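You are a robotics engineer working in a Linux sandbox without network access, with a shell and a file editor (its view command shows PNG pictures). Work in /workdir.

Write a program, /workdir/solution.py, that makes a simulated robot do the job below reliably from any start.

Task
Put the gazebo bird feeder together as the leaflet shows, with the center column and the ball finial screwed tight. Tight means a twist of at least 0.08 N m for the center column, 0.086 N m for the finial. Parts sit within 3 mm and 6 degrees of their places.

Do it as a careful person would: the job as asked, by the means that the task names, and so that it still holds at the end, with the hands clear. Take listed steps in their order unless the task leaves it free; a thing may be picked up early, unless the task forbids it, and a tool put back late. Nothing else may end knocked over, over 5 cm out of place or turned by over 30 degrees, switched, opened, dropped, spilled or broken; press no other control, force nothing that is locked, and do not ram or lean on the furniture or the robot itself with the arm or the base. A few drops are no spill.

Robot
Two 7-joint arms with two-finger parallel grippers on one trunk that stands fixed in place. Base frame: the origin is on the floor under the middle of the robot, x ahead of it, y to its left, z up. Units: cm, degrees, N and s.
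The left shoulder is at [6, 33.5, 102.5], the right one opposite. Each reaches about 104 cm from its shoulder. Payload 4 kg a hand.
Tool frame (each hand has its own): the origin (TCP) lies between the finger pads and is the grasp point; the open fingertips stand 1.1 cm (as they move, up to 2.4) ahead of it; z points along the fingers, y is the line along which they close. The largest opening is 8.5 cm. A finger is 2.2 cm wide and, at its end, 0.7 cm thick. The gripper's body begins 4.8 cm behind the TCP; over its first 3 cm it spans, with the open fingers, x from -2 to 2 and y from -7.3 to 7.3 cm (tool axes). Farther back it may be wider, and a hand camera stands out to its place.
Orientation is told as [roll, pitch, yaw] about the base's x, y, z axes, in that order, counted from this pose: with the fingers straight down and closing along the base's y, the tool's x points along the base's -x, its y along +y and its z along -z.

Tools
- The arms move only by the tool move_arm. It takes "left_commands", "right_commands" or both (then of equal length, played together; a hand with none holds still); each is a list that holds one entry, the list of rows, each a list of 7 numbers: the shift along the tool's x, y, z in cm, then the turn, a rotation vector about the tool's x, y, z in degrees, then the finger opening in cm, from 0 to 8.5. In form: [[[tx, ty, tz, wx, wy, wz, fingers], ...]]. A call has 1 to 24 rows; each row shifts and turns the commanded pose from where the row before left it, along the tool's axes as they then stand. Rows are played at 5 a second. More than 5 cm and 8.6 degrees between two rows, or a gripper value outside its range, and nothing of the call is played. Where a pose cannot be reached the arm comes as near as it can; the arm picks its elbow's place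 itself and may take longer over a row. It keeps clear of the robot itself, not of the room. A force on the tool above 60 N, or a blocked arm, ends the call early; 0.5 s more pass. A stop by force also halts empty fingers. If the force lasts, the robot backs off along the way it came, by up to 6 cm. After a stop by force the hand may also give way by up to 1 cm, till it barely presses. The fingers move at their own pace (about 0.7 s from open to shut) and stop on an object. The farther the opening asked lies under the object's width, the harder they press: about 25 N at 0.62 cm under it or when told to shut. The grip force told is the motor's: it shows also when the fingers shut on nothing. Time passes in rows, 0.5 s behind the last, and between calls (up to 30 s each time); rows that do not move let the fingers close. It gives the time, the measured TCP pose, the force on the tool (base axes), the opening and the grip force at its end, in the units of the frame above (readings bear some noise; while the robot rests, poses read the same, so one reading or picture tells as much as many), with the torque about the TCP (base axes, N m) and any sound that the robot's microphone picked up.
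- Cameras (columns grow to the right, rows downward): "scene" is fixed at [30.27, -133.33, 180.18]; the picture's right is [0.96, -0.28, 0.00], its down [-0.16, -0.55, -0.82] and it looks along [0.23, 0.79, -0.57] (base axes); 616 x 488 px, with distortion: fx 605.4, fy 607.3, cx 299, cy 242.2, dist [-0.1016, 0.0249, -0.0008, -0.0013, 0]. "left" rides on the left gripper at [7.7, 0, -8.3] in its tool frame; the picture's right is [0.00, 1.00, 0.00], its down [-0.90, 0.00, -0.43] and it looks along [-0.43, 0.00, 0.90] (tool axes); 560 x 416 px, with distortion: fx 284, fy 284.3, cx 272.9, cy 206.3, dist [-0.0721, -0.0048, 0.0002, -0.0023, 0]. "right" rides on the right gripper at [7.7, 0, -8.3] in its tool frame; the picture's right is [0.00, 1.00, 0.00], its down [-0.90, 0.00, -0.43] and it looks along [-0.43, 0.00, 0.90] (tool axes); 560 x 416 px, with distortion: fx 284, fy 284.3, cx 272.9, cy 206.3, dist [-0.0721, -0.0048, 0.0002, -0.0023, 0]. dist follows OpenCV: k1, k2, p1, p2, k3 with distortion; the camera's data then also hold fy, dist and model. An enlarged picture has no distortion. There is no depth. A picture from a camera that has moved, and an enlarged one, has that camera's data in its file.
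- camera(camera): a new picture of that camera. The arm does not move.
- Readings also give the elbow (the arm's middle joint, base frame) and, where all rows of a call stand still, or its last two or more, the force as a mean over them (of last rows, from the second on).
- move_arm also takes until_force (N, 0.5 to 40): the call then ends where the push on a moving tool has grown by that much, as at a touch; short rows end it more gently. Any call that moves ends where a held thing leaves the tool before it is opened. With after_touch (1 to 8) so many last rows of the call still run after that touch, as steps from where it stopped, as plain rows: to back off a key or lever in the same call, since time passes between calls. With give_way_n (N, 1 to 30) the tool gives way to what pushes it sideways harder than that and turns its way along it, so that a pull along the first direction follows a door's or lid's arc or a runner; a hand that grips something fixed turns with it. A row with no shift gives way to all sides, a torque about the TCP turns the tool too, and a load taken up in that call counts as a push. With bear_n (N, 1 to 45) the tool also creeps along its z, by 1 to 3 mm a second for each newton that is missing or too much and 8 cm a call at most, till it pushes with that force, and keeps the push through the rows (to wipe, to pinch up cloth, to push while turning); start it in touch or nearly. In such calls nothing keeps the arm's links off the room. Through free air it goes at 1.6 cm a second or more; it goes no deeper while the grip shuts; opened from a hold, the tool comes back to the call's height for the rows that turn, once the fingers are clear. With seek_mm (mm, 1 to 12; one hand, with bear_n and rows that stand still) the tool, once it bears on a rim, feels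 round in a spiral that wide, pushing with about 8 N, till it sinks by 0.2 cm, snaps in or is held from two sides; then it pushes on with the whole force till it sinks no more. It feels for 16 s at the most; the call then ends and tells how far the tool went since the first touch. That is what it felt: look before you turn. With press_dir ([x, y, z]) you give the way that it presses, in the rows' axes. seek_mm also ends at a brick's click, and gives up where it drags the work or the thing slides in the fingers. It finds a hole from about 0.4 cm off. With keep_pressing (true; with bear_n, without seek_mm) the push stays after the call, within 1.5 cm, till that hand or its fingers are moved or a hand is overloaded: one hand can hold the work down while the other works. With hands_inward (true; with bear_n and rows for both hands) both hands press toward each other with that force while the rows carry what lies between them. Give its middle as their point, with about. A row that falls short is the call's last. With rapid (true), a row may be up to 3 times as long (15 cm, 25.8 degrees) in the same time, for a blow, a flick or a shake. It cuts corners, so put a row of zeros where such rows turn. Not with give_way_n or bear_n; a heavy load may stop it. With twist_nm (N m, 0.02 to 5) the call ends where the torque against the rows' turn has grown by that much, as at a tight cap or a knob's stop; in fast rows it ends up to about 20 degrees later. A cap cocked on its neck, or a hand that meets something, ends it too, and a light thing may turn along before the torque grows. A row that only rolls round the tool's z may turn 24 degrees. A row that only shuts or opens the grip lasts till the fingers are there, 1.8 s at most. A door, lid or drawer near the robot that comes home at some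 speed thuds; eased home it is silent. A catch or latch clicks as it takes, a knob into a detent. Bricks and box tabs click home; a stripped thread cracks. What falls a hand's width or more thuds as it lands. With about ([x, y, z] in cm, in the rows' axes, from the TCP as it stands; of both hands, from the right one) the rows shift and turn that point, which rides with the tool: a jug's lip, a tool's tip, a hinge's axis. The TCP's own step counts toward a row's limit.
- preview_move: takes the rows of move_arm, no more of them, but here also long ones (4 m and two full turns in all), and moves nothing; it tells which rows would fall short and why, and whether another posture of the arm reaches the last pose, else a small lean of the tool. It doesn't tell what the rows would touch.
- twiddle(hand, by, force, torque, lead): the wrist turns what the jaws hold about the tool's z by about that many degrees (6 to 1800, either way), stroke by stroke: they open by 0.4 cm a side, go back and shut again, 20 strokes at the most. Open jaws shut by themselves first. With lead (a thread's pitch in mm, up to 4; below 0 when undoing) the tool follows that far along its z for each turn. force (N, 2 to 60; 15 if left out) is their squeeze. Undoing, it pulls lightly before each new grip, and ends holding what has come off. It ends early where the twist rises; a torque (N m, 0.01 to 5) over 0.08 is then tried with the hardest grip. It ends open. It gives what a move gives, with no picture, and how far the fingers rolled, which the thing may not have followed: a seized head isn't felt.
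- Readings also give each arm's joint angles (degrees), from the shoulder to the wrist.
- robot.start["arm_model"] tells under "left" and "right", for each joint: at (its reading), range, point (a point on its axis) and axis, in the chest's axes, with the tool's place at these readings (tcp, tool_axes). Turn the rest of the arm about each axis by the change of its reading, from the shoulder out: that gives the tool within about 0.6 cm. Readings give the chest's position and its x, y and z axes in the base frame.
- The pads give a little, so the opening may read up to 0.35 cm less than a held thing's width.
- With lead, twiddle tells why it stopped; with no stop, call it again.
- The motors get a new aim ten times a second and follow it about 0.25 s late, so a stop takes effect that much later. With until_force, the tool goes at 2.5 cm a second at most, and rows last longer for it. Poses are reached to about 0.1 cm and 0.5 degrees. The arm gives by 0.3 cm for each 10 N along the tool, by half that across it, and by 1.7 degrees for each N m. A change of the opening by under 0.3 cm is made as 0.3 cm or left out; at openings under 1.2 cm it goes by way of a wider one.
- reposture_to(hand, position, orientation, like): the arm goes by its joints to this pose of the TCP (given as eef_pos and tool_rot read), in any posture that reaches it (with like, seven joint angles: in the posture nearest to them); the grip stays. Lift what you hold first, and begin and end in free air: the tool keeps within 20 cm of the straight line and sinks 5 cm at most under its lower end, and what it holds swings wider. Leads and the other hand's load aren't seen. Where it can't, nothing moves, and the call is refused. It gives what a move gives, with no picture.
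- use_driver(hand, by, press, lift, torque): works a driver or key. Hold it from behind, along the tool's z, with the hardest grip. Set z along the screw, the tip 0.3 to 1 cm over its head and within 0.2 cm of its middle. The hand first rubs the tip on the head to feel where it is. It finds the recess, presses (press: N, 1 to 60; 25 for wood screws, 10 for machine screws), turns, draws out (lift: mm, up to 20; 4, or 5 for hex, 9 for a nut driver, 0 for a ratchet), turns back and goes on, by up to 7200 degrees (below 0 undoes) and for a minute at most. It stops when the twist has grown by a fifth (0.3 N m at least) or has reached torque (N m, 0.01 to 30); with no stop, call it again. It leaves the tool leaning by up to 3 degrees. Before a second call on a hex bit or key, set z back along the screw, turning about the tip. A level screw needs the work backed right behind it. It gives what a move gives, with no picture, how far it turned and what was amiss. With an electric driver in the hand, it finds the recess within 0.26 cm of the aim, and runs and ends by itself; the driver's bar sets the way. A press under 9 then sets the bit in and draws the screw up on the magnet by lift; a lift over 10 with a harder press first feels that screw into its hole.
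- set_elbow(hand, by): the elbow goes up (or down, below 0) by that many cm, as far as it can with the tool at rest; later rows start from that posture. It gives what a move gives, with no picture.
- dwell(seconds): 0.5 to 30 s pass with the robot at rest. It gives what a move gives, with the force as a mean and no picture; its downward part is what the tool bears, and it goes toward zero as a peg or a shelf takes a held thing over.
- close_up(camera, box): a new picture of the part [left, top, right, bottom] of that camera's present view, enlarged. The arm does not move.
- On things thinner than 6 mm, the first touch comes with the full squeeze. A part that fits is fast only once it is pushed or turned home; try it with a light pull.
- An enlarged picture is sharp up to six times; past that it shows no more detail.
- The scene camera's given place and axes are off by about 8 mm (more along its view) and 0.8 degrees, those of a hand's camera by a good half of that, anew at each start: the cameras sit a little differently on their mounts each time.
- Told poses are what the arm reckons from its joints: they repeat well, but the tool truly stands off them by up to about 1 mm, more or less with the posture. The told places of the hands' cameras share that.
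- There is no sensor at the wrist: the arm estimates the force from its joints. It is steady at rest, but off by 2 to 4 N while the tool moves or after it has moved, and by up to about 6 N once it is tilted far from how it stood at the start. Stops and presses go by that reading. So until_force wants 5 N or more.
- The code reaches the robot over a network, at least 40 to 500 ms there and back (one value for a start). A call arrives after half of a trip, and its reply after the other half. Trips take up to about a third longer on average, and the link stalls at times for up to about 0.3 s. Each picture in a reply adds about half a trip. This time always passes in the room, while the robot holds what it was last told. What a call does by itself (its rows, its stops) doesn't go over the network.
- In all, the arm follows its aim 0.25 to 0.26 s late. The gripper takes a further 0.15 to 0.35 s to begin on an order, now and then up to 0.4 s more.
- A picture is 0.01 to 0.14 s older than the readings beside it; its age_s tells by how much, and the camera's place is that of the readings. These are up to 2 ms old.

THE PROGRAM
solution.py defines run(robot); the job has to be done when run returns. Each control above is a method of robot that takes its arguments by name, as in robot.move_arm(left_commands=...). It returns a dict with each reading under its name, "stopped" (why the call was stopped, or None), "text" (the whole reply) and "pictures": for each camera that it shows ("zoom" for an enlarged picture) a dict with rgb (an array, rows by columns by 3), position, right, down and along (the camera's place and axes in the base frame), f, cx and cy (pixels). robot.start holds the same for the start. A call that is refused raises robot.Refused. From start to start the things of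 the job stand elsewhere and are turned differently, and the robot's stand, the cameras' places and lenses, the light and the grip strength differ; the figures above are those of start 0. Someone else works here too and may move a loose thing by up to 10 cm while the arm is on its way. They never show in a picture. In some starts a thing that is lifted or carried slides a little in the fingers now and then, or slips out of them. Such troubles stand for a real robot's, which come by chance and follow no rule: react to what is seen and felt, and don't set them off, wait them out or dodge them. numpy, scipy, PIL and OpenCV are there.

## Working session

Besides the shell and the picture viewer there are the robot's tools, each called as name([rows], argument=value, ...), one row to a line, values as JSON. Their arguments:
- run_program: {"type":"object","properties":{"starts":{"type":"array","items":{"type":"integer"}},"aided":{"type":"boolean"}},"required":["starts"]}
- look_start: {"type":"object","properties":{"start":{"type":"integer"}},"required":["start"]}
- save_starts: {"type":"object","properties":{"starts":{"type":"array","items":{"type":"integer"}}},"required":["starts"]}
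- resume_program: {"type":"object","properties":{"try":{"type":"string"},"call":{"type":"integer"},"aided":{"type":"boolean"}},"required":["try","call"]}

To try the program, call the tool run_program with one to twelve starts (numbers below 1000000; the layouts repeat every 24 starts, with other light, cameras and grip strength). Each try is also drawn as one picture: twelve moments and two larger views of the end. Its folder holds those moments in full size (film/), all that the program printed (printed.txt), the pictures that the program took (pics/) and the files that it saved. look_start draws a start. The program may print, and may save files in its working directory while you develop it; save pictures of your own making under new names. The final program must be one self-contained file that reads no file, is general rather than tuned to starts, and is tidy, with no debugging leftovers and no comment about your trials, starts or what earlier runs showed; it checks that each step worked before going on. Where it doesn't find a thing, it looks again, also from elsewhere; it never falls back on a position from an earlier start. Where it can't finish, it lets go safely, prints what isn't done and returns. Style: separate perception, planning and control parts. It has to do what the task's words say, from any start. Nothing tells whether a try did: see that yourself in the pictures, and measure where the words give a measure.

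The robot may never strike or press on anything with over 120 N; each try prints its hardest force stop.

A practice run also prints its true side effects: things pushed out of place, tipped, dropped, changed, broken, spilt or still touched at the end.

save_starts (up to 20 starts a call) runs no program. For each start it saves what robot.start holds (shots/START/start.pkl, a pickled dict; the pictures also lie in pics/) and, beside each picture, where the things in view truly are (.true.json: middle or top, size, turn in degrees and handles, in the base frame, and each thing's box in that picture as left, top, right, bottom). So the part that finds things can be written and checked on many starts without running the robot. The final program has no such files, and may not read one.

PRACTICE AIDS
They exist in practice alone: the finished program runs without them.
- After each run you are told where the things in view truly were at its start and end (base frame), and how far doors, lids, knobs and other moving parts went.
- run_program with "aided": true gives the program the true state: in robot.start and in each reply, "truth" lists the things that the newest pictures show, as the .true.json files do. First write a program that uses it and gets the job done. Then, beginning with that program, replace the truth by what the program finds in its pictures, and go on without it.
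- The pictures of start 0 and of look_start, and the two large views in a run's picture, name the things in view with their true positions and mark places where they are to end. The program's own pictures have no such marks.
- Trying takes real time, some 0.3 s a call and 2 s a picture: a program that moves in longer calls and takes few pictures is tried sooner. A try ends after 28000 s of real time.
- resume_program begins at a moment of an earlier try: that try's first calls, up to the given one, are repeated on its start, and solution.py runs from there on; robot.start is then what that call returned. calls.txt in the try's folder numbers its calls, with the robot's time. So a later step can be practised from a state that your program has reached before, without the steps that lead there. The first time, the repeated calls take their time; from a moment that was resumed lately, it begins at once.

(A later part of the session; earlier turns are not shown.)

```bash
cd /workdir && wc -l src/*.py && cat mk.sh && cat src/50_job.py
```

```text
  250 src/00_head.py
  171 src/10_kit.py
  424 src/20_perception.py
  500 src/30_planning.py
  210 src/40_control.py
  408 src/50_job.py
 1963 total
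#!/bin/bash
# mk.sh -> final; mk.sh dev [extra.py]
cd /workdir; cat src/[0-9]*.py > solution.py
[ "$1" = dev ] && cat dev/tail.py $2 >> solution.py
python3 -m py_compile solution.py && wc -l solution.py
# ======================================================================================================
# The job
# ======================================================================================================

LOOKOUTS = [[((64, 16, 102), 85, 5), ((58, 16, 112), 0, 27), ((60, 10, 102), -135, 5)],
            [((52, 34, 103), -100, 5), ((72, 34, 104), 20, 30), ((68, 4, 104), -30, 30)]]
NUDGES = [np.zeros(3)] * 2 + [*(0.08 * heading(np.array([0, 180, 90, 270]))), *(0.16 * heading(SIX_WAYS + 30))]
SEEN = 0.45
ATTEMPTS = 7


class Job:
    """Knows where everything is, and puts the feeder together step by step."""

    def __init__(self, robot):
        self.arms = Rig(robot).arms
        self.base = Thing(BASE, Frame())
        self.missing = [self.base] + [Thing(kind, Frame()) for kind in (RING, ROOF, RAILING_RACK, POST_RACK, TUBE, FINIAL)]
        self.loose, self.lifted = [], set()
        self.steps = list(STEPS)
        self.part = self.origin = None
        self.setbacks = 0

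    @property
    def things(self):
        return families(self.loose)

    @property
    def step(self):
        return self.steps[0]

    @property
    def seat(self):
        return self.base.frame * self.step.seat

    def spare(self, kind):
        return [thing for thing in self.things if thing.kind is kind and thing not in self.base.riders]

    def carrier(self, part):
        return next(thing for thing in self.loose + self.missing if part in thing.family)

    def single_out(self, part):
        """Count the part as a thing of its own, no longer as one that sits in a rack."""
        self.lifted.add(part)
        if self.carrier(part) is not part:
            self.carrier(part).riders.remove(part)
            self.loose.append(part)

    # Looking

    def look_around(self, lookouts):
        views, lowest = [], self.seat.out(self.step.kind.shape.corners)[:, 2].max() + 5
        for side, arm in self.arms.items():
            if not arm.load:
                home = tool_frame(parked(side).p, 0)
                for (x, y, z), azimuth, tilt in lookouts:
                    if azimuth < 0 < arm.tool.yaw * SIDES[side] - 90:
                        arm.glide(home, 4.5)
                    arm.glide(tool_frame((x, y * SIDES[side], max(z, lowest)), azimuth * SIDES[side], tilt), 4.5)
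                    views.append(arm.look())
                arm.glide(home, 4.5)
                arm.park(self.things)
        return views

    def look_closely(self, thing):
        """Views of a thing and of what lies around it, from all sides."""
        views, things = [], self.things + [thing]
        for side, arm in self.arms.items():
            if not arm.load:
                for lookout in plan_tour(side, thing, [view.camera.p for view in views], things, arm.other.limbs):
                    arm.travel(lookout, things)
                    views.append(arm.look(np.vstack([thing.skin + shift for shift in polygon(7, 0)])))
                arm.park(things)
        return [view for view in views if view]

    def survey(self):
        """Calibrate the cameras and find the kit."""
        for arm in self.arms.values():
            arm.rise()
            arm.reposture(parked(arm.side))
        views = self.look_around(LOOKOUTS[0])
        calibrate(views)
        self.take_stock(views)

    def take_stock(self, views):
        """See which things are still in their places, and look for the others, also from elsewhere."""
        held = [arm.load for arm in self.arms.values()]
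        for thing in [thing for thing in self.loose if thing not in held]:
            share, count = confirm(thing, views, self.things)
            if self.may_have_fallen(thing) or share < SEEN and (count > 30 or thing is self.part):
                self.loose.remove(thing)
                self.missing.append(thing)
        if not self.find_missing(views) and not self.find_missing(views + self.look_around(LOOKOUTS[1])):
            self.lifted.update(thing for thing in self.missing if thing.frame.p.any() and not thing.kind.contents)
            raise Mishap(f"the {self.missing[0].kind.name} is nowhere to be seen")
        if self.part and self.part not in self.loose and support([self.part], views, self.things)[0] < 0.3:
            self.single_out(self.part)
            self.take_stock(views)

    def may_have_fallen(self, thing):
        return thing in self.lifted and thing is not self.base and (thing is self.part or thing in self.missing)

    def find_missing(self, views):
        for thing in sorted(self.missing, key=lambda thing: (self.may_have_fallen(thing), -len(thing.skin))):
            last_seen = thing.frame
            share = find(thing, views, self.things)
            if self.may_have_fallen(thing):
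                share = self.trace(thing, last_seen, views)
            if share >= SEEN:
                self.missing.remove(thing)
                self.loose.append(thing)
            else:
                thing.move_to(last_seen)
        return not self.missing

    def trace(self, part, start, views):
        """Find out how a part has landed: roughly from the views, and then from close by. Gives its support."""
        hints = [part.frame]
        if part is self.part:
            hints += [self.origin, self.seat, self.seat.shifted(UP * self.step.thread)]
        if find_fallen(part, start, hints, views, self.things) < SEEN:
            part.move_to(start.shifted(UP * -headroom(part.kind.shape, start)))
        return find_fallen(part, start, hints, self.look_closely(part) + views[:6:3], self.things)

    def observe(self, arm):
        """Views of the base and the part in work: from the working hand, and from the other where it sees them."""
        watcher = arm.other
        lookout = plan_lookout(watcher.side, watcher.tool, self.part, self.things + [arm.hand], arm.limbs)
        if lookout is not None:
            watcher.glide(lookout)
        points = skins([self.part] + self.base.family)
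        return [view for view in (arm.look(points), watcher.look(points)) if view]

    def track_base(self, views, *guesses):
        track([(Guess.resting(self.base, 0.15, 1), Guess.resting(self.base, 0.8, 12)), *guesses], views, self.things)
        if support(self.base.family, views, self.things)[0] < SEEN:
            raise Mishap("the base is not where it was")

    def measure(self, arm):
        """See how the held part stands to the base."""
        self.track_base(self.observe(arm), arm.load_guesses)

    def inspect(self, arm):
        """See that the part stands over its seat, and give how high."""
        part, views = self.part, self.observe(arm)
        height = part.frame.p[2] - self.seat.p[2]
        self.track_base(views)
        part.move_to(self.seat.shifted(UP * height))
        upright = Guess(part, part.frame, (0.06, 0.06, 0.3, 0.4, 0.4, 1))
        if self.step.thread:
            search(upright, views, self.things)
        else:
            track([(upright, Guess(part, part.frame, (0.2, 0.2, 0.6, 3, 3, 3)))], views, self.things)
        if support([part], views, self.things)[0] < 0.3 or not self.seated():
            raise Mishap(f"the {part.kind.name} does not sit in its place")
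        return part.frame.p[2] - self.seat.p[2]

    def seated(self):
        """Whether the part in work sits in its place, or on its thread if it has one."""
        if not self.part or self.part.kind is not self.step.kind:
            return False
        offset = self.seat.inverse() * self.part.frame
        return max(length(offset.p[:2]), abs(offset.p[2])) < 0.35 + self.step.thread and arccos(offset.z[2]) < 5

    # Handling

    def take(self, transfer):
        """Go to a part, look where exactly it is, and grip it."""
        arm, part = self.arms[transfer.side], transfer.part
        carrier, hold = self.carrier(part), part.frame.inverse() * transfer.pick
        self.part, self.origin, self.setbacks = part, part.frame, 0
        arm.other.park(self.things)
        arm.opening = transfer.grasp.opening
        arm.travel(transfer.pick * STAND_OFF, self.things)
        arm.raise_elbow()
        views = [arm.look(np.vstack([part.skin, near(skins(carrier.family), part.middle, 9)]))]
        track([(Guess.resting(carrier, 0.15, 1), Guess.resting(carrier, 0.8, 6))], views, self.things)
        if support(carrier.family, views, self.things)[0] < SEEN:
            raise Mishap(f"the {part.kind.name} is not where it was")
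        arm.close_in(part.frame * hold, transfer.grasp)
        if not arm.grip():
            raise Mishap(f"the fingers did not close on the {part.kind.name}")
        self.single_out(part)
        miss = arm.tool.inverse() * part.frame * hold
        part.move_to(arm.tool * Frame(miss.p * (1, 0, 1), turn(turn_of(miss.R) * Y_AXIS)) * hold.inverse())
        arm.load = part
        return arm

    def placing(self, arm, goal, rise):
        place = plan_place(arm.side, arm.tool, arm.load, arm.grasp, goal, rise, self.things)
        if place is None:
            raise Mishap(f"the {arm.load.kind.name} sits too badly in the fingers")
        return place

    def carry(self, arm, place, rise):
        arm.travel(place.shifted(UP * rise), self.things)
        arm.raise_elbow()

    def fetch(self, transfer, rise):
        arm = self.take(transfer)
        arm.glide(arm.tool.shifted(UP * LIFT), 0.7)
        self.carry(arm, transfer.place, rise)
        return arm

    def set_down(self, arm, goal):
        """Lower the held part onto the table, and leave it there."""
        part = arm.load
        if unsteadiness(part.kind, goal):
            track([arm.load_guesses], self.observe(arm), self.things)
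            arm.glide(self.placing(arm, goal, 0).shifted(UP * 1.5), 0.7)
        place = self.placing(arm, goal, 0).shifted(UP * -0.1)
        if not (arm.feel(place, 7, 0.3) or arm.feel(place, 7, 0.3)) and arm.tool.p[2] > place.p[2] + 1:
            raise Mishap(f"the {part.kind.name} does not come down onto the table")
        arm.leave()
        part.move_to(goal)

    def put_down(self, arm):
        goal = plan_put_down(arm.side, arm.tool, arm.load, arm.grasp, self.things)
        if goal is None:
            raise Mishap(f"there is no room to put the {arm.load.kind.name} down")
        self.carry(arm, self.placing(arm, goal, LIFT), LIFT)
        self.set_down(arm, goal)

    def insert(self, arm):
        """Lower the held part onto its seat, looking again and trying a hair aside where it catches."""
        part, step = arm.load, self.step
        poise = step.engage + 0.7
        if step.entry > poise + 2:
            self.measure(arm)
            place = self.placing(arm, self.seat, step.entry)
            arm.travel(place.shifted(UP * step.entry), self.things)
            for height in (step.entry - 0.6, poise):
                station = place.shifted(UP * height)
                if not (arm.feel(station, 8) or arm.feel(station, 6)):
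                    raise Mishap(f"the {part.kind.name} met something on its way down")
        for nudge in NUDGES:
            self.measure(arm)
            place = self.placing(arm, self.seat, step.entry).shifted(nudge)
            foot = (place * arm.tool.inverse() * part.frame).p
            arm.glide(place.shifted(UP * (poise - 0.15)), 0.4)
            arm.glide(arm.tool.shifted(foot + UP * (step.engage + 0.2) - part.frame.p), 0.2)
            arm.feel(arm.tool.shifted(foot - UP * 0.25 - part.frame.p), 6, 0.15)
            if self.seated():
                return arm.leave()
            arm.glide(arm.tool.shifted(UP * max(poise + foot[2] - part.frame.p[2], 0.7)), 0.4)
        raise Mishap(f"the {part.kind.name} does not go into its seat")

    def screw(self):
        """Turn the part down in rounds, until it has had its due turns and has given three signs of being tight.

        A sign is a round on the seat that takes it no deeper, or that takes the twist asked for more than the first.
        """
        step, plan = self.step, plan_strokes(self.part, self.things)
        if plan is None:
            raise Mishap(f"no hand can turn the {step.kind.name}")
        side, grasp, hold, sweep = plan
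        arm = self.arms[side]
        arm.other.park(self.things)
        arm.opening = grasp.opening
        self.carry(arm, Frame(self.part.frame.p) * spin(-sweep) * hold * STAND_OFF, 0)
        height, turns, due, signs, torques = self.inspect(arm), 0, 0, 0, []
        while turns < step.turns + 8:
            axis, far = Frame(self.seat.p + UP * height), height > 0.25
            if far or not turns:
                due = turns + step.turns * height / step.thread + 1
            strokes = round((720 if far else 360) / sweep)
            arm.close_in(axis * spin(-sweep) * hold, grasp)
            torques.append(arm.wind(axis, hold, sweep, strokes))
            arm.leave()
            turns += strokes * sweep / 360
            before, height = height, self.inspect(arm)
            if height < 0.2:
                signs += int(before - height < 0.04) + int(torques[-1] - torques[0] > step.twist)
            if signs >= 3 and turns >= due:
                return
        raise Mishap(f"the {step.kind.name} does not screw down")

    # The order of work

    def make_room(self):
        """Shift the base to where the arms reach it well, with the finial out of its way."""
        shift = plan_site(self.base, self.steps, [t for t in self.things if t.kind is not FINIAL])
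        cleared = self.clear_site(shift.goal if shift else self.base.frame)
        if not cleared:
            shift = plan_site(self.base, self.steps, self.things)
        if shift:
            arm = self.take(shift)
            arm.glide(arm.tool.shifted(UP * 0.6), 0.3)
            arm.glide((shift.goal * self.base.frame.inverse() * arm.tool).shifted(UP * 0.6), 1.0)
            self.set_down(arm, shift.goal)
            if not cleared:
                self.clear_site(shift.goal)

    def clear_site(self, site):
        """Set the finial aside if the base would meet it on the way to the site, or hem it in. Tells if all is clear."""
        last, (finial,) = STEPS[-1], self.spare(FINIAL)
        swept = [Thing(BASE, frame) for frame in between(self.base.frame, site, 3)]
        later = swept + [t for t in self.things if t is not finial and t not in self.base.family] \
            + [Thing(step.kind, site * step.seat) for step in STEPS[:-1]]
        direct = clearance(FINIAL.shape, finial.frame[None], skins(swept))[0] > 2.5 \
            and plan_step([last], site, later, [finial])
        if direct and direct.cost < 4:
            return True
        return self.set_aside(finial, site * last.seat, last.entry, later) or bool(direct)

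    def set_aside(self, part, goal, rise, later):
        transfer = plan_aside(part, goal, rise, self.things, later)
        if transfer:
            self.set_down(self.fetch(transfer, LIFT), transfer.goal)
        return bool(transfer)

    def lay_anew(self, part):
        return self.set_aside(part, self.seat, self.step.entry, [thing for thing in self.things if thing is not part])

    def plan_fetch(self):
        """How to fetch the next part, a stray one first. If no hand can, it is laid down anew or the base is shifted."""
        parts = self.spare(self.step.kind)
        for part in [part for part in parts if part in self.lifted]:
            for tries_left in (2, 1, 0):
                transfer = plan_step(self.steps[:1], self.base.frame, self.things, [part])
                if transfer and transfer.cost < 5 or not (tries_left and toppled(part) and self.lay_anew(part)):
                    break
            if transfer:
                return transfer
        for remedy in (self.make_room, lambda: self.lay_anew(parts[0]), None):
            transfer = plan_step(self.steps, self.base.frame, self.things, parts)
            if transfer:
                return transfer
            if remedy:
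                remedy()
        raise Mishap(f"no hand can bring the {self.step.kind.name} to its seat")

    def fit_part(self):
        """Bring the next part to its seat, screw it down if it has a thread, and see that it sits there."""
        step = self.step
        arm = next((arm for arm in self.arms.values() if arm.load), self.arms["left"])
        if arm.load:
            self.carry(arm, self.placing(arm, self.seat, step.entry), step.entry)
        elif not self.seated():
            arm = self.fetch(self.plan_fetch(), step.entry)
        if arm.load:
            self.insert(arm)
        if step.turns:
            self.screw()
        else:
            self.inspect(arm)
        self.part.move_to(self.seat)
        self.loose.remove(self.part)
        self.base.riders.append(self.part)
        self.part = None
        self.steps.pop(0)

    def withdraw(self):
        """Bring both hands up and out of the way. A part that is only being carried stays in its hand."""
        for arm in sorted(self.arms.values(), key=lambda arm: arm.tool.p[2]):
            if arm.grasp and arm.load in (None, self.base):
                arm.leave()
            arm.rise()
            arm.park(self.things)

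    def recover(self):
        """After a mishap: withdraw, see where everything is now, and put down a part that gives trouble again."""
        self.withdraw()
        self.take_stock(self.look_around(LOOKOUTS[0]))
        self.setbacks += 1
        for arm in self.arms.values():
            if arm.load and (self.setbacks > 1 or arm.load.kind is not self.step.kind):
                self.put_down(arm)

    def persist(self, action):
        for attempt in range(1, ATTEMPTS + 1):
            try:
                if attempt > 1:
                    self.recover()
                return action()
            except Mishap as mishap:
                if attempt == ATTEMPTS:
                    raise
                print(f"Looking again, as {mishap}.")

    def assemble(self):
        while self.steps:
            self.persist(self.fit_part)

    def stand_clear(self):
        """End with empty hands, away from the work."""
        for _ in range(3):
            with contextlib.suppress(Mishap):
                self.withdraw()
                for arm in self.arms.values():
                    if arm.load:
                        self.put_down(arm)
                        self.withdraw()
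                return

    def run(self):
        try:
            self.persist(self.survey)
            self.persist(self.make_room)
            self.assemble()
            print("The bird feeder is put together.")
        except Mishap as mishap:
            print(f"Stopped, as {mishap}. Not done: {', '.join(step.kind.name for step in self.steps)}.")
        self.stand_clear()


def run(robot):
    Job(robot).run()
```

```bash
cd /workdir && cat src/30_planning.py
```

```text
# ======================================================================================================
# Planning: which arm takes a part how, where the base should stand, and by which way a hand travels
# ======================================================================================================

SIDES = {"left": 1, "right": -1}
UPPER_ARM, FOREARM, WRIST_TO_TCP = 42.08, 31.43, 30.95
CAMERA_ON_TOOL = Frame((7.7, 0, -8.3), np.array([(0, 1, 0), (-0.903, 0, -0.43), (-0.43, 0, 0.903)]).T)
STAND_OFF = Frame(UP * -7.0)
LIFT = 3.5
TRAVEL_CLEARANCE = 2.0
ARM_THICKNESS = 13.0
BACK_OF_WORK_AREA = 85.0


@dataclass
class Grasp:
    """The tool's placement on a part, the part's width there, and the opening to come and go with."""
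    tool: Frame
    width: float
    opening: float
    cost: float


def pinches(point, azimuth, tilts, width, play, below=9.0, beyond=9.0, stance=Frame()):
    """Grasps about a point of a part in that stance, with the fingertips at most that far below and beyond the point."""
    grasps = []
    for tilt, flip in itertools.product(tilts, (0, 180)):
        cos, sin, _ = np.maximum(abs(heading(tilt)), 1e-6)
        overlap = min(1.85, (below - 1.1 * sin) / cos, (beyond - 1.1 * cos) / sin)
        tool = tool_frame(point, azimuth, tilt) * Frame.upright(UP * (overlap - fingertip(width)), flip)
        grasps.append(Grasp(stance.inverse() * tool, width, round(width + play, 1), tilt / 100 + flip / 600))
    return grasps


def crosswise(heights, azimuth, width, play, beyond, stance=Frame()):
    """Grasps across a part on its side, at these distances from its foot."""
    return [grasp for z in heights for grasp in pinches(UP * z, azimuth, range(60, 121, 15), width, play, 9.0, beyond, stance)]


ANY_TILT = range(0, 76, 15)
GRASPS = {
    BASE: [grasp for way in (0, 180) for grasp in pinches((0, 5.45, 2.0), way, (0, 15, 30, 45), 5.6, 1.2, below=0.6)],
    COLUMN: pinches((0, 0, 17.4), 0, ANY_TILT, 1.6, 1.6),
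    TUBE: pinches((0, 0, 8.0), 0, (45, 55, 65, 75, 90), 5.6, 2.0),
    RAILING: pinches((-1.25, 0, 4.6), 0, (33, 40, 47), 0.9, 0.7, below=1.5),
    POST: pinches((0, 0, 8.6), 0, ANY_TILT, 1.6, 1.4),
    RING: [grasp for way, x in ((0, 0), (0, -1.1), (180, 0), (180, 1.1))
           for grasp in pinches((x, 6.235, 0.9), way, (15, 30, 45), 2.77, 1.1, below=0.7)],
    ROOF: pinches((0, 0, 8.7), 0, (0, 15, 30, 45, 60), 3.81, 1.6, below=1.15),
    FINIAL: pinches((0, 0, 3.1), 0, ANY_TILT, 3.2, 1.6, below=1.9),
}
RESCUE_GRASPS = {
    COLUMN: crosswise((3, 6, 9, 12, 15, 17.4), 0, 1.6, 1.2, 0.6),
    TUBE: crosswise((2, 4.8, 7.6), 0, 5.6, 1.4, 1.5),
    RAILING: crosswise((1.1, 2.7, 4.3), 90, 4.6, 0.9, 0.3) + crosswise((1.1, 2.3, 3.5), 90, 5.4, 0.9, 0.3, RAILING_ON_END)
    + pinches((0, 0, 4.6), 0, (0, 20), 0.9, 1.0, below=1.0)
    + [grasp for stance, top in ((RAILING_ON_END, 3.8), (Frame(UP * 5.4, FINGERS_DOWN), 4.6)) for way in (0, 180)
       for grasp in pinches(UP * top - 1.2 * heading(way), way, (0, 25, 50, 75), 0.9, 1.0, 1.2, 1.2, stance)],
    POST: crosswise((1, 3.5, 6, 8.4), 0, 1.6, 1.1, 0.6) + pinches((0, 0, 1), 0, (135, 160, 180), 1.6, 1.2),
    FINIAL: pinches((0, 0, 3.1), 0, (45, 60, 75, 90, 105, 120), 3.2, 1.4, beyond=1.35),
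}


@dataclass
class Step:
    """A part's seat in the base's frame.

    The part comes straight down from entry and first meets its mate at engage. If it has a thread, it comes to
    rest that much too high, about so many turns take it down, and it is tight at that twist, in N m.
    """
    kind: Kind
    seat: Frame
    entry: float
    engage: float
    thread: float = 0.0
    turns: float = 0.0
    twist: float = 0.0


STEPS = [Step(COLUMN, Frame(UP * FLOOR), 3.5, 1.2, thread=0.5, turns=3.5, twist=0.08),
         Step(TUBE, Frame(UP * FLOOR), 22.5, 1.4),
         *(Step(RAILING, seat, 6.5, 1.4) for seat in RAILING_SEATS),
         *(Step(POST, seat, 7.2, 1.4) for seat in POST_SEATS),
         Step(RING, Frame(UP * (FLOOR + 9.6)), 13.1, 1.2),
         Step(ROOF, Frame(UP * (FLOOR + 10.2)), 12.5, 0.9),
         Step(FINIAL, Frame(UP * (FLOOR + 19.5)), 3.4, 1.3, thread=0.6, turns=6.5, twist=0.086)]


def shoulder(side):
    return np.array([6.0, 33.0 * SIDES[side], 102.5])


def posture(side, tools):
    """The joint angles that reach the tool placements with the elbow up, and how far the wrist is from the shoulder."""
    wrist = tools.p - WRIST_TO_TCP * tools.z - shoulder(side)
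    stretch, swing = length(wrist), bearing(wrist)
    rise = arccos(wrist[..., 2] / stretch) - arccos((UPPER_ARM ** 2 + stretch ** 2 - FOREARM ** 2) / (2 * UPPER_ARM * stretch))
    bend = arccos((stretch ** 2 - UPPER_ARM ** 2 - FOREARM ** 2) / (2 * UPPER_ARM * FOREARM))
    pitch, hinge = heading(rise + bend), heading(swing + 90)
    forearm = heading(swing) * pitch[..., 1:2] + UP * pitch[..., :1]
    hand = np.stack([np.cross(hinge, forearm), hinge, forearm], -2) @ tools.R
    sign = SIDES[side]
    return np.stack([-sign * swing, rise, 0 * rise, bend, sign * bearing(hand[..., 2]), arccos(hand[..., 2, 2]),
                     -sign * bearing(hand[..., 2, :])], -1), stretch


def limbs(side, tools, elbows=None):
    """Points along the arm's middle line, and its camera. Unless told otherwise, the elbow is up."""
    if elbows is None:
        joints = posture(side, tools)[0]
        lean = heading(joints[..., 1])
        elbows = shoulder(side) + UPPER_ARM * (heading(-SIDES[side] * joints[..., 0]) * lean[..., 1:2] + UP * lean[..., :1])
    chain = [shoulder(side), elbows, tools.p - WRIST_TO_TCP * tools.z, tools.p, (tools * CAMERA_ON_TOOL).p]
    return np.concatenate([np.linspace(a, b, 7, axis=-2) for a, b in zip(chain, chain[1:])], -2)


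def arm_gap(side, tools, other_limbs):
    """For each tool placement, the room between this arm and the other."""
    return length(limbs(side, tools)[..., None, :] - other_limbs).min((-1, -2)) - ARM_THICKNESS


def penalty(value, easy, limit):
    """Nothing up to easy, then growing to 3 at the limit, and infinite past it."""
    share = np.maximum((value - easy) / (limit - easy), 0)
    return np.where(share > 1, np.inf, 3 * share ** 2)


def strain(side, tools):
    """How awkward the tool placements are for that arm: near full stretch, a straight wrist or a joint's end."""
    joints, stretch = posture(side, tools)
    twist, bend, roll = np.moveaxis(abs(joints[..., 4:]), -1, 0)
    return (penalty(stretch, 62, 71.8) + penalty(stretch, 40, 30) + penalty(twist, 80, 145)
            + penalty(bend, 45, 18) + penalty(bend, 100, 114) + penalty(roll, 110, 162))


def skins(things):
    return np.vstack([thing.skin for thing in things] + [np.zeros((0, 3))])


def near(points, centre, radius):
    return points[length(points - centre) < radius]


def clearance(shape, frames, points, enough=3.0):
    """For each placement of the shape, its distance from the nearest of the points."""
    low, high = shape.corners.min(0) - enough, shape.corners.max(0) + enough
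    gaps = np.full(len(frames), enough)
    for i, frame in enumerate(frames):
        local = frame.into(points)
        local = local[((local > low) & (local < high)).all(1)]
        if len(local):
            gaps[i] = min(enough, shape.distance(local).min())
    return gaps


def toppled(part):
    return part.frame.z[2] < 0.95


class Holds:
    """The grasps that suit these parts of one kind, and their tool placements for each turn that leaves a part alike."""

    def __init__(self, *parts):
        kind = parts[0].kind
        self.grasps = GRASPS[kind] + (RESCUE_GRASPS.get(kind, []) if any(map(toppled, parts)) else [])
        self.tools = spin(np.arange(0, 360, kind.period or 15))[None] * Frame.join([g.tool for g in self.grasps])[:, None]


def reach_cost(side, tools, rise):
    return np.maximum.reduce([strain(side, t) for t in (tools, tools * STAND_OFF, tools.shifted(UP * rise))])


def crowding(grasp, tools, rise, points):
    """How near the hand comes to the points as it closes in on each placement and rises from it."""
    open_hand, shut_hand = hand_kind(grasp.opening).shape, hand_kind(round(grasp.width, 1)).shape
    gaps = np.where(headroom(shut_hand, tools) > 0.1, 3.0, 0.0)
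    stations = [(open_hand, tools * Frame(STAND_OFF.p * share)) for share in (0, 0.3, 0.6, 1)]
    stations += [(shut_hand, tools.shifted(UP * height)) for height in np.arange(rise, 0, -3)]
    for shape, frames in stations:
        clear = gaps > 0.15
        gaps[clear] = np.minimum(gaps[clear], clearance(shape, frames[clear], points, 1.5))
    return penalty(gaps, 1.5, 0.15)


def hold_costs(holds, frame, rise, points):
    """What it costs to take or leave a part that is placed so: by arm, grasp and turn."""
    tools = frame * holds.tools
    costs = np.array([reach_cost(side, tools, rise) for side in SIDES]) + penalty(abs(tools.R[..., 2, 1]), 0.1, 0.9)
    for g, grasp in enumerate(holds.grasps):
        reached = np.isfinite(costs[:, g]).any(0)
        if reached.any():
            costs[:, g, reached] += crowding(grasp, tools[g][reached], rise, points) + grasp.cost / 2
    return costs


def pick_costs(part, things, rise=LIFT, holds=None):
    frame = grounded(part.kind.shape, part.frame)
    return hold_costs(holds or Holds(part), frame, rise, skins(t for t in things if t is not part))


def at_hand(part, things):
    return np.isfinite(pick_costs(part, things)).any()


@dataclass
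class Transfer:
    side: str
    part: Thing
    grasp: Grasp
    pick: Frame
    place: Frame
    goal: Frame
    cost: float


def plan_transfer(parts, goals, rise, things):
    """The best way to bring one of the parts to the first goal that leaves handy parts for the other goals, or None."""
    holds, plans = Holds(*parts), []
    picking = [(part, part.frame * holds.tools, pick_costs(part, things, holds=holds)) for part in parts]
    for goal in goals:
        places, place_costs = goal * holds.tools, hold_costs(holds, goal, rise, skins(t for t in things if [t] != parts))
        for part, picks, costs in picking:
            turning = arccos((np.einsum("gaij,gbij->gab", picks.R, places.R) - 1) / 2)
            costs = costs[..., None] + place_costs[:, :, None] + turning / 200
            s, g, a, b = best = np.unravel_index(costs.argmin(), costs.shape)
            plans.append(Transfer(list(SIDES)[s], part, holds.grasps[g], picks[g, a], places[g, b], goal, costs[best]))
    costs = np.reshape([plan.cost for plan in plans], (len(goals), -1))
    plan = plans[linear_sum_assignment(np.minimum(costs, [[100]] + [[15]] * len(goals[1:])) ** 2)[1][0]]
    return plan if np.isfinite(plan.cost) else None


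def plan_step(steps, site, things, parts):
    """The transfer for the first of the steps, with the base at that site, or None."""
    return plan_transfer(parts, [site * step.seat for step in steps if step.kind is steps[0].kind], steps[0].entry, things)


def plan_place(side, tool, part, grasp, goal, rise, things):
    """The tool placement that sets a part, as it now sits in the hand, on the goal, or None."""
    relative = (goal.inverse() * part.frame).R
    yaw, period = bearing(np.array([relative[0, 0] + relative[1, 1], relative[1, 0] - relative[0, 1]])), part.kind.period
    turns = wrap(np.arange(0, 360, period or 15))
    tools = goal * spin(turns + (round(yaw / period) * period if period else yaw)) * (part.frame.inverse() * tool)
    points = skins(t for t in things if t is not part)
    poised = length((tools.p[0] - tool.p)[:2]) < 4 and posture(side, tools[0])[1] < 72.3
    if poised and clearance(hand_kind(grasp.opening).shape, tools[:1], points)[0] > -0.15:
        return tools[0]
    costs = reach_cost(side, tools, rise) + crowding(grasp, tools, rise, points) + abs(turns) / 200
    return tools[costs.argmin()] if np.isfinite(costs.min()) else None


def free_places(part, things):
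    """For one roomy spot on the table after another, the ways in which the part could rest there."""
    points = skins(t for t in things if t is not part)
    spots = WORK_AREA[abs(WORK_AREA[:, 1]) < abs(points[:, 1]).max()]
    far = np.min([length((spots - shoulder(side))[:, :2]) for side in SIDES], 0)
    room = length((spots[:, None] - points[::4])[..., :2]).min(1)
    inside = np.minimum(spots[:, 0] - points[:, 0].min() - 2, BACK_OF_WORK_AREA - spots[:, 0])
    options = []
    for rest in part.kind.rests:
        ways = spin(rest_yaws(part.kind, rest, 45)) * centred(part.kind, rest)
        size = max(length(ways[0].out(part.kind.shape.skin)[:, :2]).max(), 3)
        merits = np.minimum(room, size + 8) - 0.03 * length(spots - part.frame.p) - 0.5 * np.maximum(far - 66, 0)
        options.append((ways, np.where(inside > size, merits, -np.inf)))
    for _ in range(7):
        frames = Frame.join([ways.shifted(spots[merits.argmax()]) for ways, merits in options])
        yield frames[clearance(part.kind.shape, frames, points) > 2]
        for _, merits in options:
            merits[length(spots - spots[merits.argmax()]) < 9] = -np.inf


def unsteadiness(kind, frame):
    return 0 if (frame.z[2] > 0.9) == (kind not in (COLUMN, RAILING, POST)) else 3


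def plan_aside(part, goal, rise, things, later, stages=2):
    """A transfer of the part to a free spot from which it can go to the goal among the later things, or None.

    Where one stopover does not do, this is the transfer to the first of two.
    """
    plans, onward = [], []
    for frames in free_places(part, things + later) if at_hand(part, things) else ():
        for second in filter(None, (plan_transfer([Thing(part.kind, frame)], [goal], rise, later) for frame in frames)):
            onward.append(second)
            first = plan_transfer([part], [second.part.frame], LIFT, things)
            if first:
                first.cost += second.cost + unsteadiness(part.kind, first.goal)
                plans.append(first)
        if any(plan.cost < 5 + 4 * toppled(part) for plan in plans):
            break
    if plans or stages == 1:
        return min(plans, key=lambda plan: plan.cost, default=None)
    stopovers = [second.part.frame for second in sorted(onward, key=lambda plan: plan.cost)[:4]]
    return next(filter(None, (plan_aside(part, frame, LIFT, things, later, 1) for frame in stopovers)), None)


def plan_put_down(side, tool, part, grasp, things):
    """A free place on the table for the part as it sits in the hand, or None."""
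    places = itertools.chain.from_iterable(free_places(part, things))
    return next((frame for frame in sorted(places, key=lambda frame: unsteadiness(part.kind, frame))
                 if plan_place(side, tool, part, grasp, frame, LIFT, things) is not None), None)


def best_stroke(costs):
    """Of costs by turn, 15 degrees apart: the cost, first turn and sweep of the best run of turns to screw through.

    A quarter turn is best: what crept along the pads in one stroke is brought back to the middle by the next grip.
    """
    worst, runs = costs, []
    for count in range(1, 7):
        worst = np.maximum(worst, np.roll(costs, count, -1))
        runs.append(worst + 30 / count - 5)
    runs = np.stack(runs, -1).reshape(costs.shape[:-1] + (-1,))
    first, count = np.divmod(runs.argmin(-1), 6)
    return runs.min(-1), first, 15.0 * (count + 1)


def plan_strokes(part, things):
    """The arm, grasp, first tool placement and clockwise sweep to screw the upright part down with, or None."""
    holds = Holds(part)
    costs, first, sweep = best_stroke(hold_costs(holds, Frame(part.frame.p), 0, skins(t for t in things if t is not part)))
    s, g = best = np.unravel_index(costs.argmin(), costs.shape)
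    if np.isfinite(costs[best]):
        return list(SIDES)[s], holds.grasps[g], holds.tools[g, first[best]], sweep[best]
    return None


def site_costs(sites, base, steps, things):
    """For each place of the base, how awkward the steps would be there."""
    total, built, waiting = np.zeros(len(sites)), list(base.family), [t for t in things if t not in base.family]
    for step in steps:
        holds, points = Holds(Thing(step.kind, step.seat)), skins(built)
        tools = step.seat * holds.tools
        snug = np.array([crowding(grasp, base.frame * t, step.entry, points) for grasp, t in zip(holds.grasps, tools)])
        fixed = np.array([snug, snug])
        if step.kind is not FINIAL:
            part = next(t for t in waiting if t.kind is step.kind)
            waiting.remove(part)
            fixed += 0 if toppled(part) else pick_costs(part, waiting).min(2, keepdims=True)
        best = np.full(len(sites), 12.0)
        for side, costs in zip(SIDES, fixed):
            fair = costs < fixed.min() + 4
            if fair.any():
                best = np.minimum(best, (reach_cost(side, sites[:, None] * tools[fair], step.entry) + costs[fair]).min(1))
        total += best ** 2
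        if step.turns:
            strokes = [best_stroke(reach_cost(side, sites[:, None, None] * tools, 0))[0].min(1) for side in SIDES]
            total += 3 * np.minimum(np.min(strokes, 0), 12) ** 2
        if step.kind is RAILING:
            tall = skins(waiting)
            tall = tall[tall[:, 2] > TABLE + 8]
            total += np.minimum(penalty(length((sites.p[:, None] - tall)[..., :2]).min(1), 17, 13), 12)
        built.append(Thing(step.kind, base.frame * step.seat))
    return total


def plan_site(base, steps, things):
    """How to shift the base to where the steps are easiest and it hems no part in, or None if it stands well enough."""
    others = [t for t in things if t not in base.family]
    points = skins(others)
    shifts = np.mgrid[-24:7:2, -24:25:2, 0:1].reshape(3, -1).T
    spots = base.frame.p + shifts
    spots = spots[(spots[:, 0] > points[:, 0].min() + 11) & (length((spots[:, None] - points)[..., :2]).min(1) > 10)]
    turns = np.arange(-85, 86, 10) if base.riders else np.arange(-25, 26, 10)
    sites = Frame.join([base.frame, Frame.upright(spots[:, None], base.frame.yaw + turns)])
    sites = sites[np.r_[True, clearance(BASE.shape, sites[1:], points) > 1.8]]
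    costs = site_costs(sites, base, steps, things) + np.r_[0, 12 + 0.5 * length(sites.p[1:] - base.frame.p)]
    handle = base.riders[0] if base.riders else base
    holds, seat, grip_costs = Holds(handle), base.frame.inverse() * handle.frame, pick_costs(handle, others + base.family, 0)
    elbow_room = min(1.2, clearance(BASE.shape, sites[:1], points)[0] - 0.1)
    singles = [t for t in others if t.kind in (TUBE, FINIAL) and at_hand(t, others)]
    parts = [t for t in others if t.kind is steps[0].kind and at_hand(t, others)]
    open_sites = (i for i in np.argsort(costs)
                  if clearance(BASE.shape, between(base.frame, sites[i], 12), points).min() > elbow_room)
    for i in itertools.islice(open_sites, 120):
        later = others + [Thing(t.kind, sites[i] * base.frame.inverse() * t.frame) for t in base.family]
        if not all(at_hand(t, later) for t in singles) or parts and not plan_step(steps[:1], sites[i], later, parts):
            continue
        if i == 0:
            break
        shift_costs = grip_costs + hold_costs(holds, sites[i] * seat, 0, points)
        s, g, a = best = np.unravel_index(shift_costs.argmin(), shift_costs.shape)
        if np.isfinite(shift_costs[best]):
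            hold = seat * holds.tools[g, a]
            return Transfer(list(SIDES)[s], base, holds.grasps[g], base.frame * hold, sites[i] * hold, sites[i], 0)
    return None


def between(start, goal, shares):
    """Placements on the straight way: at these shares of it, or so many evenly spaced."""
    shares = np.arange(1, shares + 1) / shares if np.isscalar(shares) else shares
    return Frame(start.p + along(goal.p - start.p, shares), turn(along(turn_of(goal.R @ start.R.T), shares)) @ start.R)


def effort(start, goal):
    """The length of a move, with 2 degrees counted as 1 cm."""
    return np.hypot(length(goal.p - start.p), arccos(((start.R * goal.R).sum((-1, -2)) - 1) / 2) / 2)


def waypoints(side, ends, count):
    """Tool placements drawn by chance: a little inward of the ends, over the way between them, and in easy postures."""
    end = ends[DICE.integers(2, size=count)]
    close = Frame(end.p + 6 * unit(shoulder(side) - end.p) + DICE.normal(0, 4, (count, 3)),
                  turn(DICE.normal(0, (8, 8, 25), (count, 3))) @ end.R)
    over = between(*ends, DICE.uniform(0, 1, 2 * count)).shifted(DICE.uniform((-14, -12, 0), (2, 12, 24), (2 * count, 3)))
    spots = over.p[count:]
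    easy = tool_frame(spots, bearing(spots - shoulder(side)) + DICE.uniform(-110, 110, count), DICE.uniform(0, 50, count))
    return Frame.join([close, over[:count], easy])


def cheapest_path(nodes, toll):
    """The corners of the cheapest way from the first node to the second. Legs are asked for their toll only at need."""
    costs, checked = effort(nodes[:, None], nodes[None]) + 6, set()
    for _ in range(600):
        distances, previous = dijkstra(costs, indices=1, return_predecessors=True)
        if np.isinf(distances[0]):
            break
        path = [0]
        while path[-1] != 1:
            path.append(previous[path[-1]])
        leg = next((leg for leg in zip(path, path[1:]) if leg not in checked), None)
        if leg is None:
            return nodes[path[1:]]
        checked.add(leg)
        costs[leg] = costs[leg[::-1]] = costs[leg] + toll(between(nodes[leg[0]], nodes[leg[1]], int(costs[leg] / 1.5) - 2))
    return None


def plan_route(side, start, goal, bodies, things, other_limbs):
    """Corners of a way for the tool along which the bodies, each a shape and its frame on the tool, touch nothing."""
    points, ends = skins(things), Frame.join([start, goal])

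    def room(tools):
        return np.min([np.minimum(clearance(shape, tools * frame, points), headroom(shape, tools * frame))
                       for shape, frame in bodies] + [arm_gap(side, tools, other_limbs)], 0)

    room_at_ends, strained_ends = room(ends), strain(side, ends) > 2

    def reachable(tools):
        excused = (strained_ends & (effort(tools[:, None], ends) < 8)).any(1) & (posture(side, tools)[1] < 73.2)
        return np.isfinite(strain(side, tools)) | excused

    def roomy(tools):
        widening = room_at_ends - 0.35 + 0.15 * np.maximum(effort(tools[:, None], ends) - 4, 0)
        return room(tools) > np.minimum(margin, widening.min(1))

    def toll(tools):
        return np.minimum(strain(side, tools), 3).sum() if reachable(tools).all() and roomy(tools).all() else np.inf

    nodes = Frame.join([ends * STAND_OFF] + [ends.shifted(UP * rise) for rise in (4, 8, 13, 19, 26)])
    for count, margin in ((12, TRAVEL_CLEARANCE), (40, TRAVEL_CLEARANCE), (70, TRAVEL_CLEARANCE), (40, TRAVEL_CLEARANCE / 2)):
        nodes = Frame.join([nodes, waypoints(side, ends, count)])
        nodes = nodes[reachable(nodes) & roomy(nodes)]
        route = cheapest_path(Frame.join([ends, nodes]), toll)
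        if route is not None:
            return route
    return None


def watching(target, azimuth, pitch, distance):
    """Tool placement whose camera, slung under the hand, looks at the target from that side."""
    tool = tool_frame(target, azimuth, 25.45 - pitch)
    return tool * Frame(-CAMERA_ON_TOOL.p - distance * CAMERA_ON_TOOL.z)


def parked(side):
    """Where an idle hand waits, out of the other's way and with the table in view."""
    return tool_frame((50, 38 * SIDES[side], 110), 115 * SIDES[side], -25)


def plan_tour(side, part, eyes, things, other_limbs):
    """Placements, higher than the part could stand, from which that hand sees it from other sides than those eyes."""
    target, hand = part.middle, hand_kind(8.5).shape
    azimuths, pitches, distances = np.mgrid[0:360:20, -45:61:15, 26:47:10].reshape(3, -1)
    tools = watching(target, azimuths, pitches, distances[:, None])
    ahead = tools.out(hand.corners)[..., 0].max(1)
    tools = tools[(strain(side, tools) < 1) & (arm_gap(side, tools, other_limbs) > 8) & (ahead > 40)
                  & (ahead < BACK_OF_WORK_AREA) & (headroom(hand, tools) > np.ptp(part.kind.shape.skin, axis=0).max() + 7)]
    tools = tools[clearance(hand, tools, skins(things), 6.0) > 5]
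    sights, taken, tour = (tools * CAMERA_ON_TOOL).p - target, [UP] + [unit(eye - target) for eye in eyes], []
    for _ in range(min(len(tools), 3)):
        tour.append(np.argmax(arccos(unit(sights) @ np.transpose(taken)).min(1) / length(sights)))
        taken.append(unit(sights[tour[-1]]))
    return tools[tour]


def plan_lookout(side, tool, part, things, other_limbs):
    """A placement, a straight and roomy way off, from which that hand sees clearly more of the part, or None."""
    points, skin = skins(things), part.skin

    def roomy(way):
        return (strain(side, way).max() < 2.5 and arm_gap(side, way, other_limbs).min() > 8
                and clearance(hand_kind(8.5).shape, way, points, 6.0).min() > 5)

    azimuths, pitches = np.mgrid[70:171:20, 45:76:15].reshape(2, -1)
    lookouts = watching(part.middle, SIDES[side] * azimuths, pitches, 45)
    tools = Frame.join([tool] + [lookout for lookout in lookouts if roomy(between(tool, lookout, 6))])
    seen = [in_sight(eye, skin, [t for t in things if t is not part]).mean() for eye in (tools * CAMERA_ON_TOOL).p]
    return tools[int(np.argmax(seen))] if seen[0] < 0.6 * max(seen) else None
```

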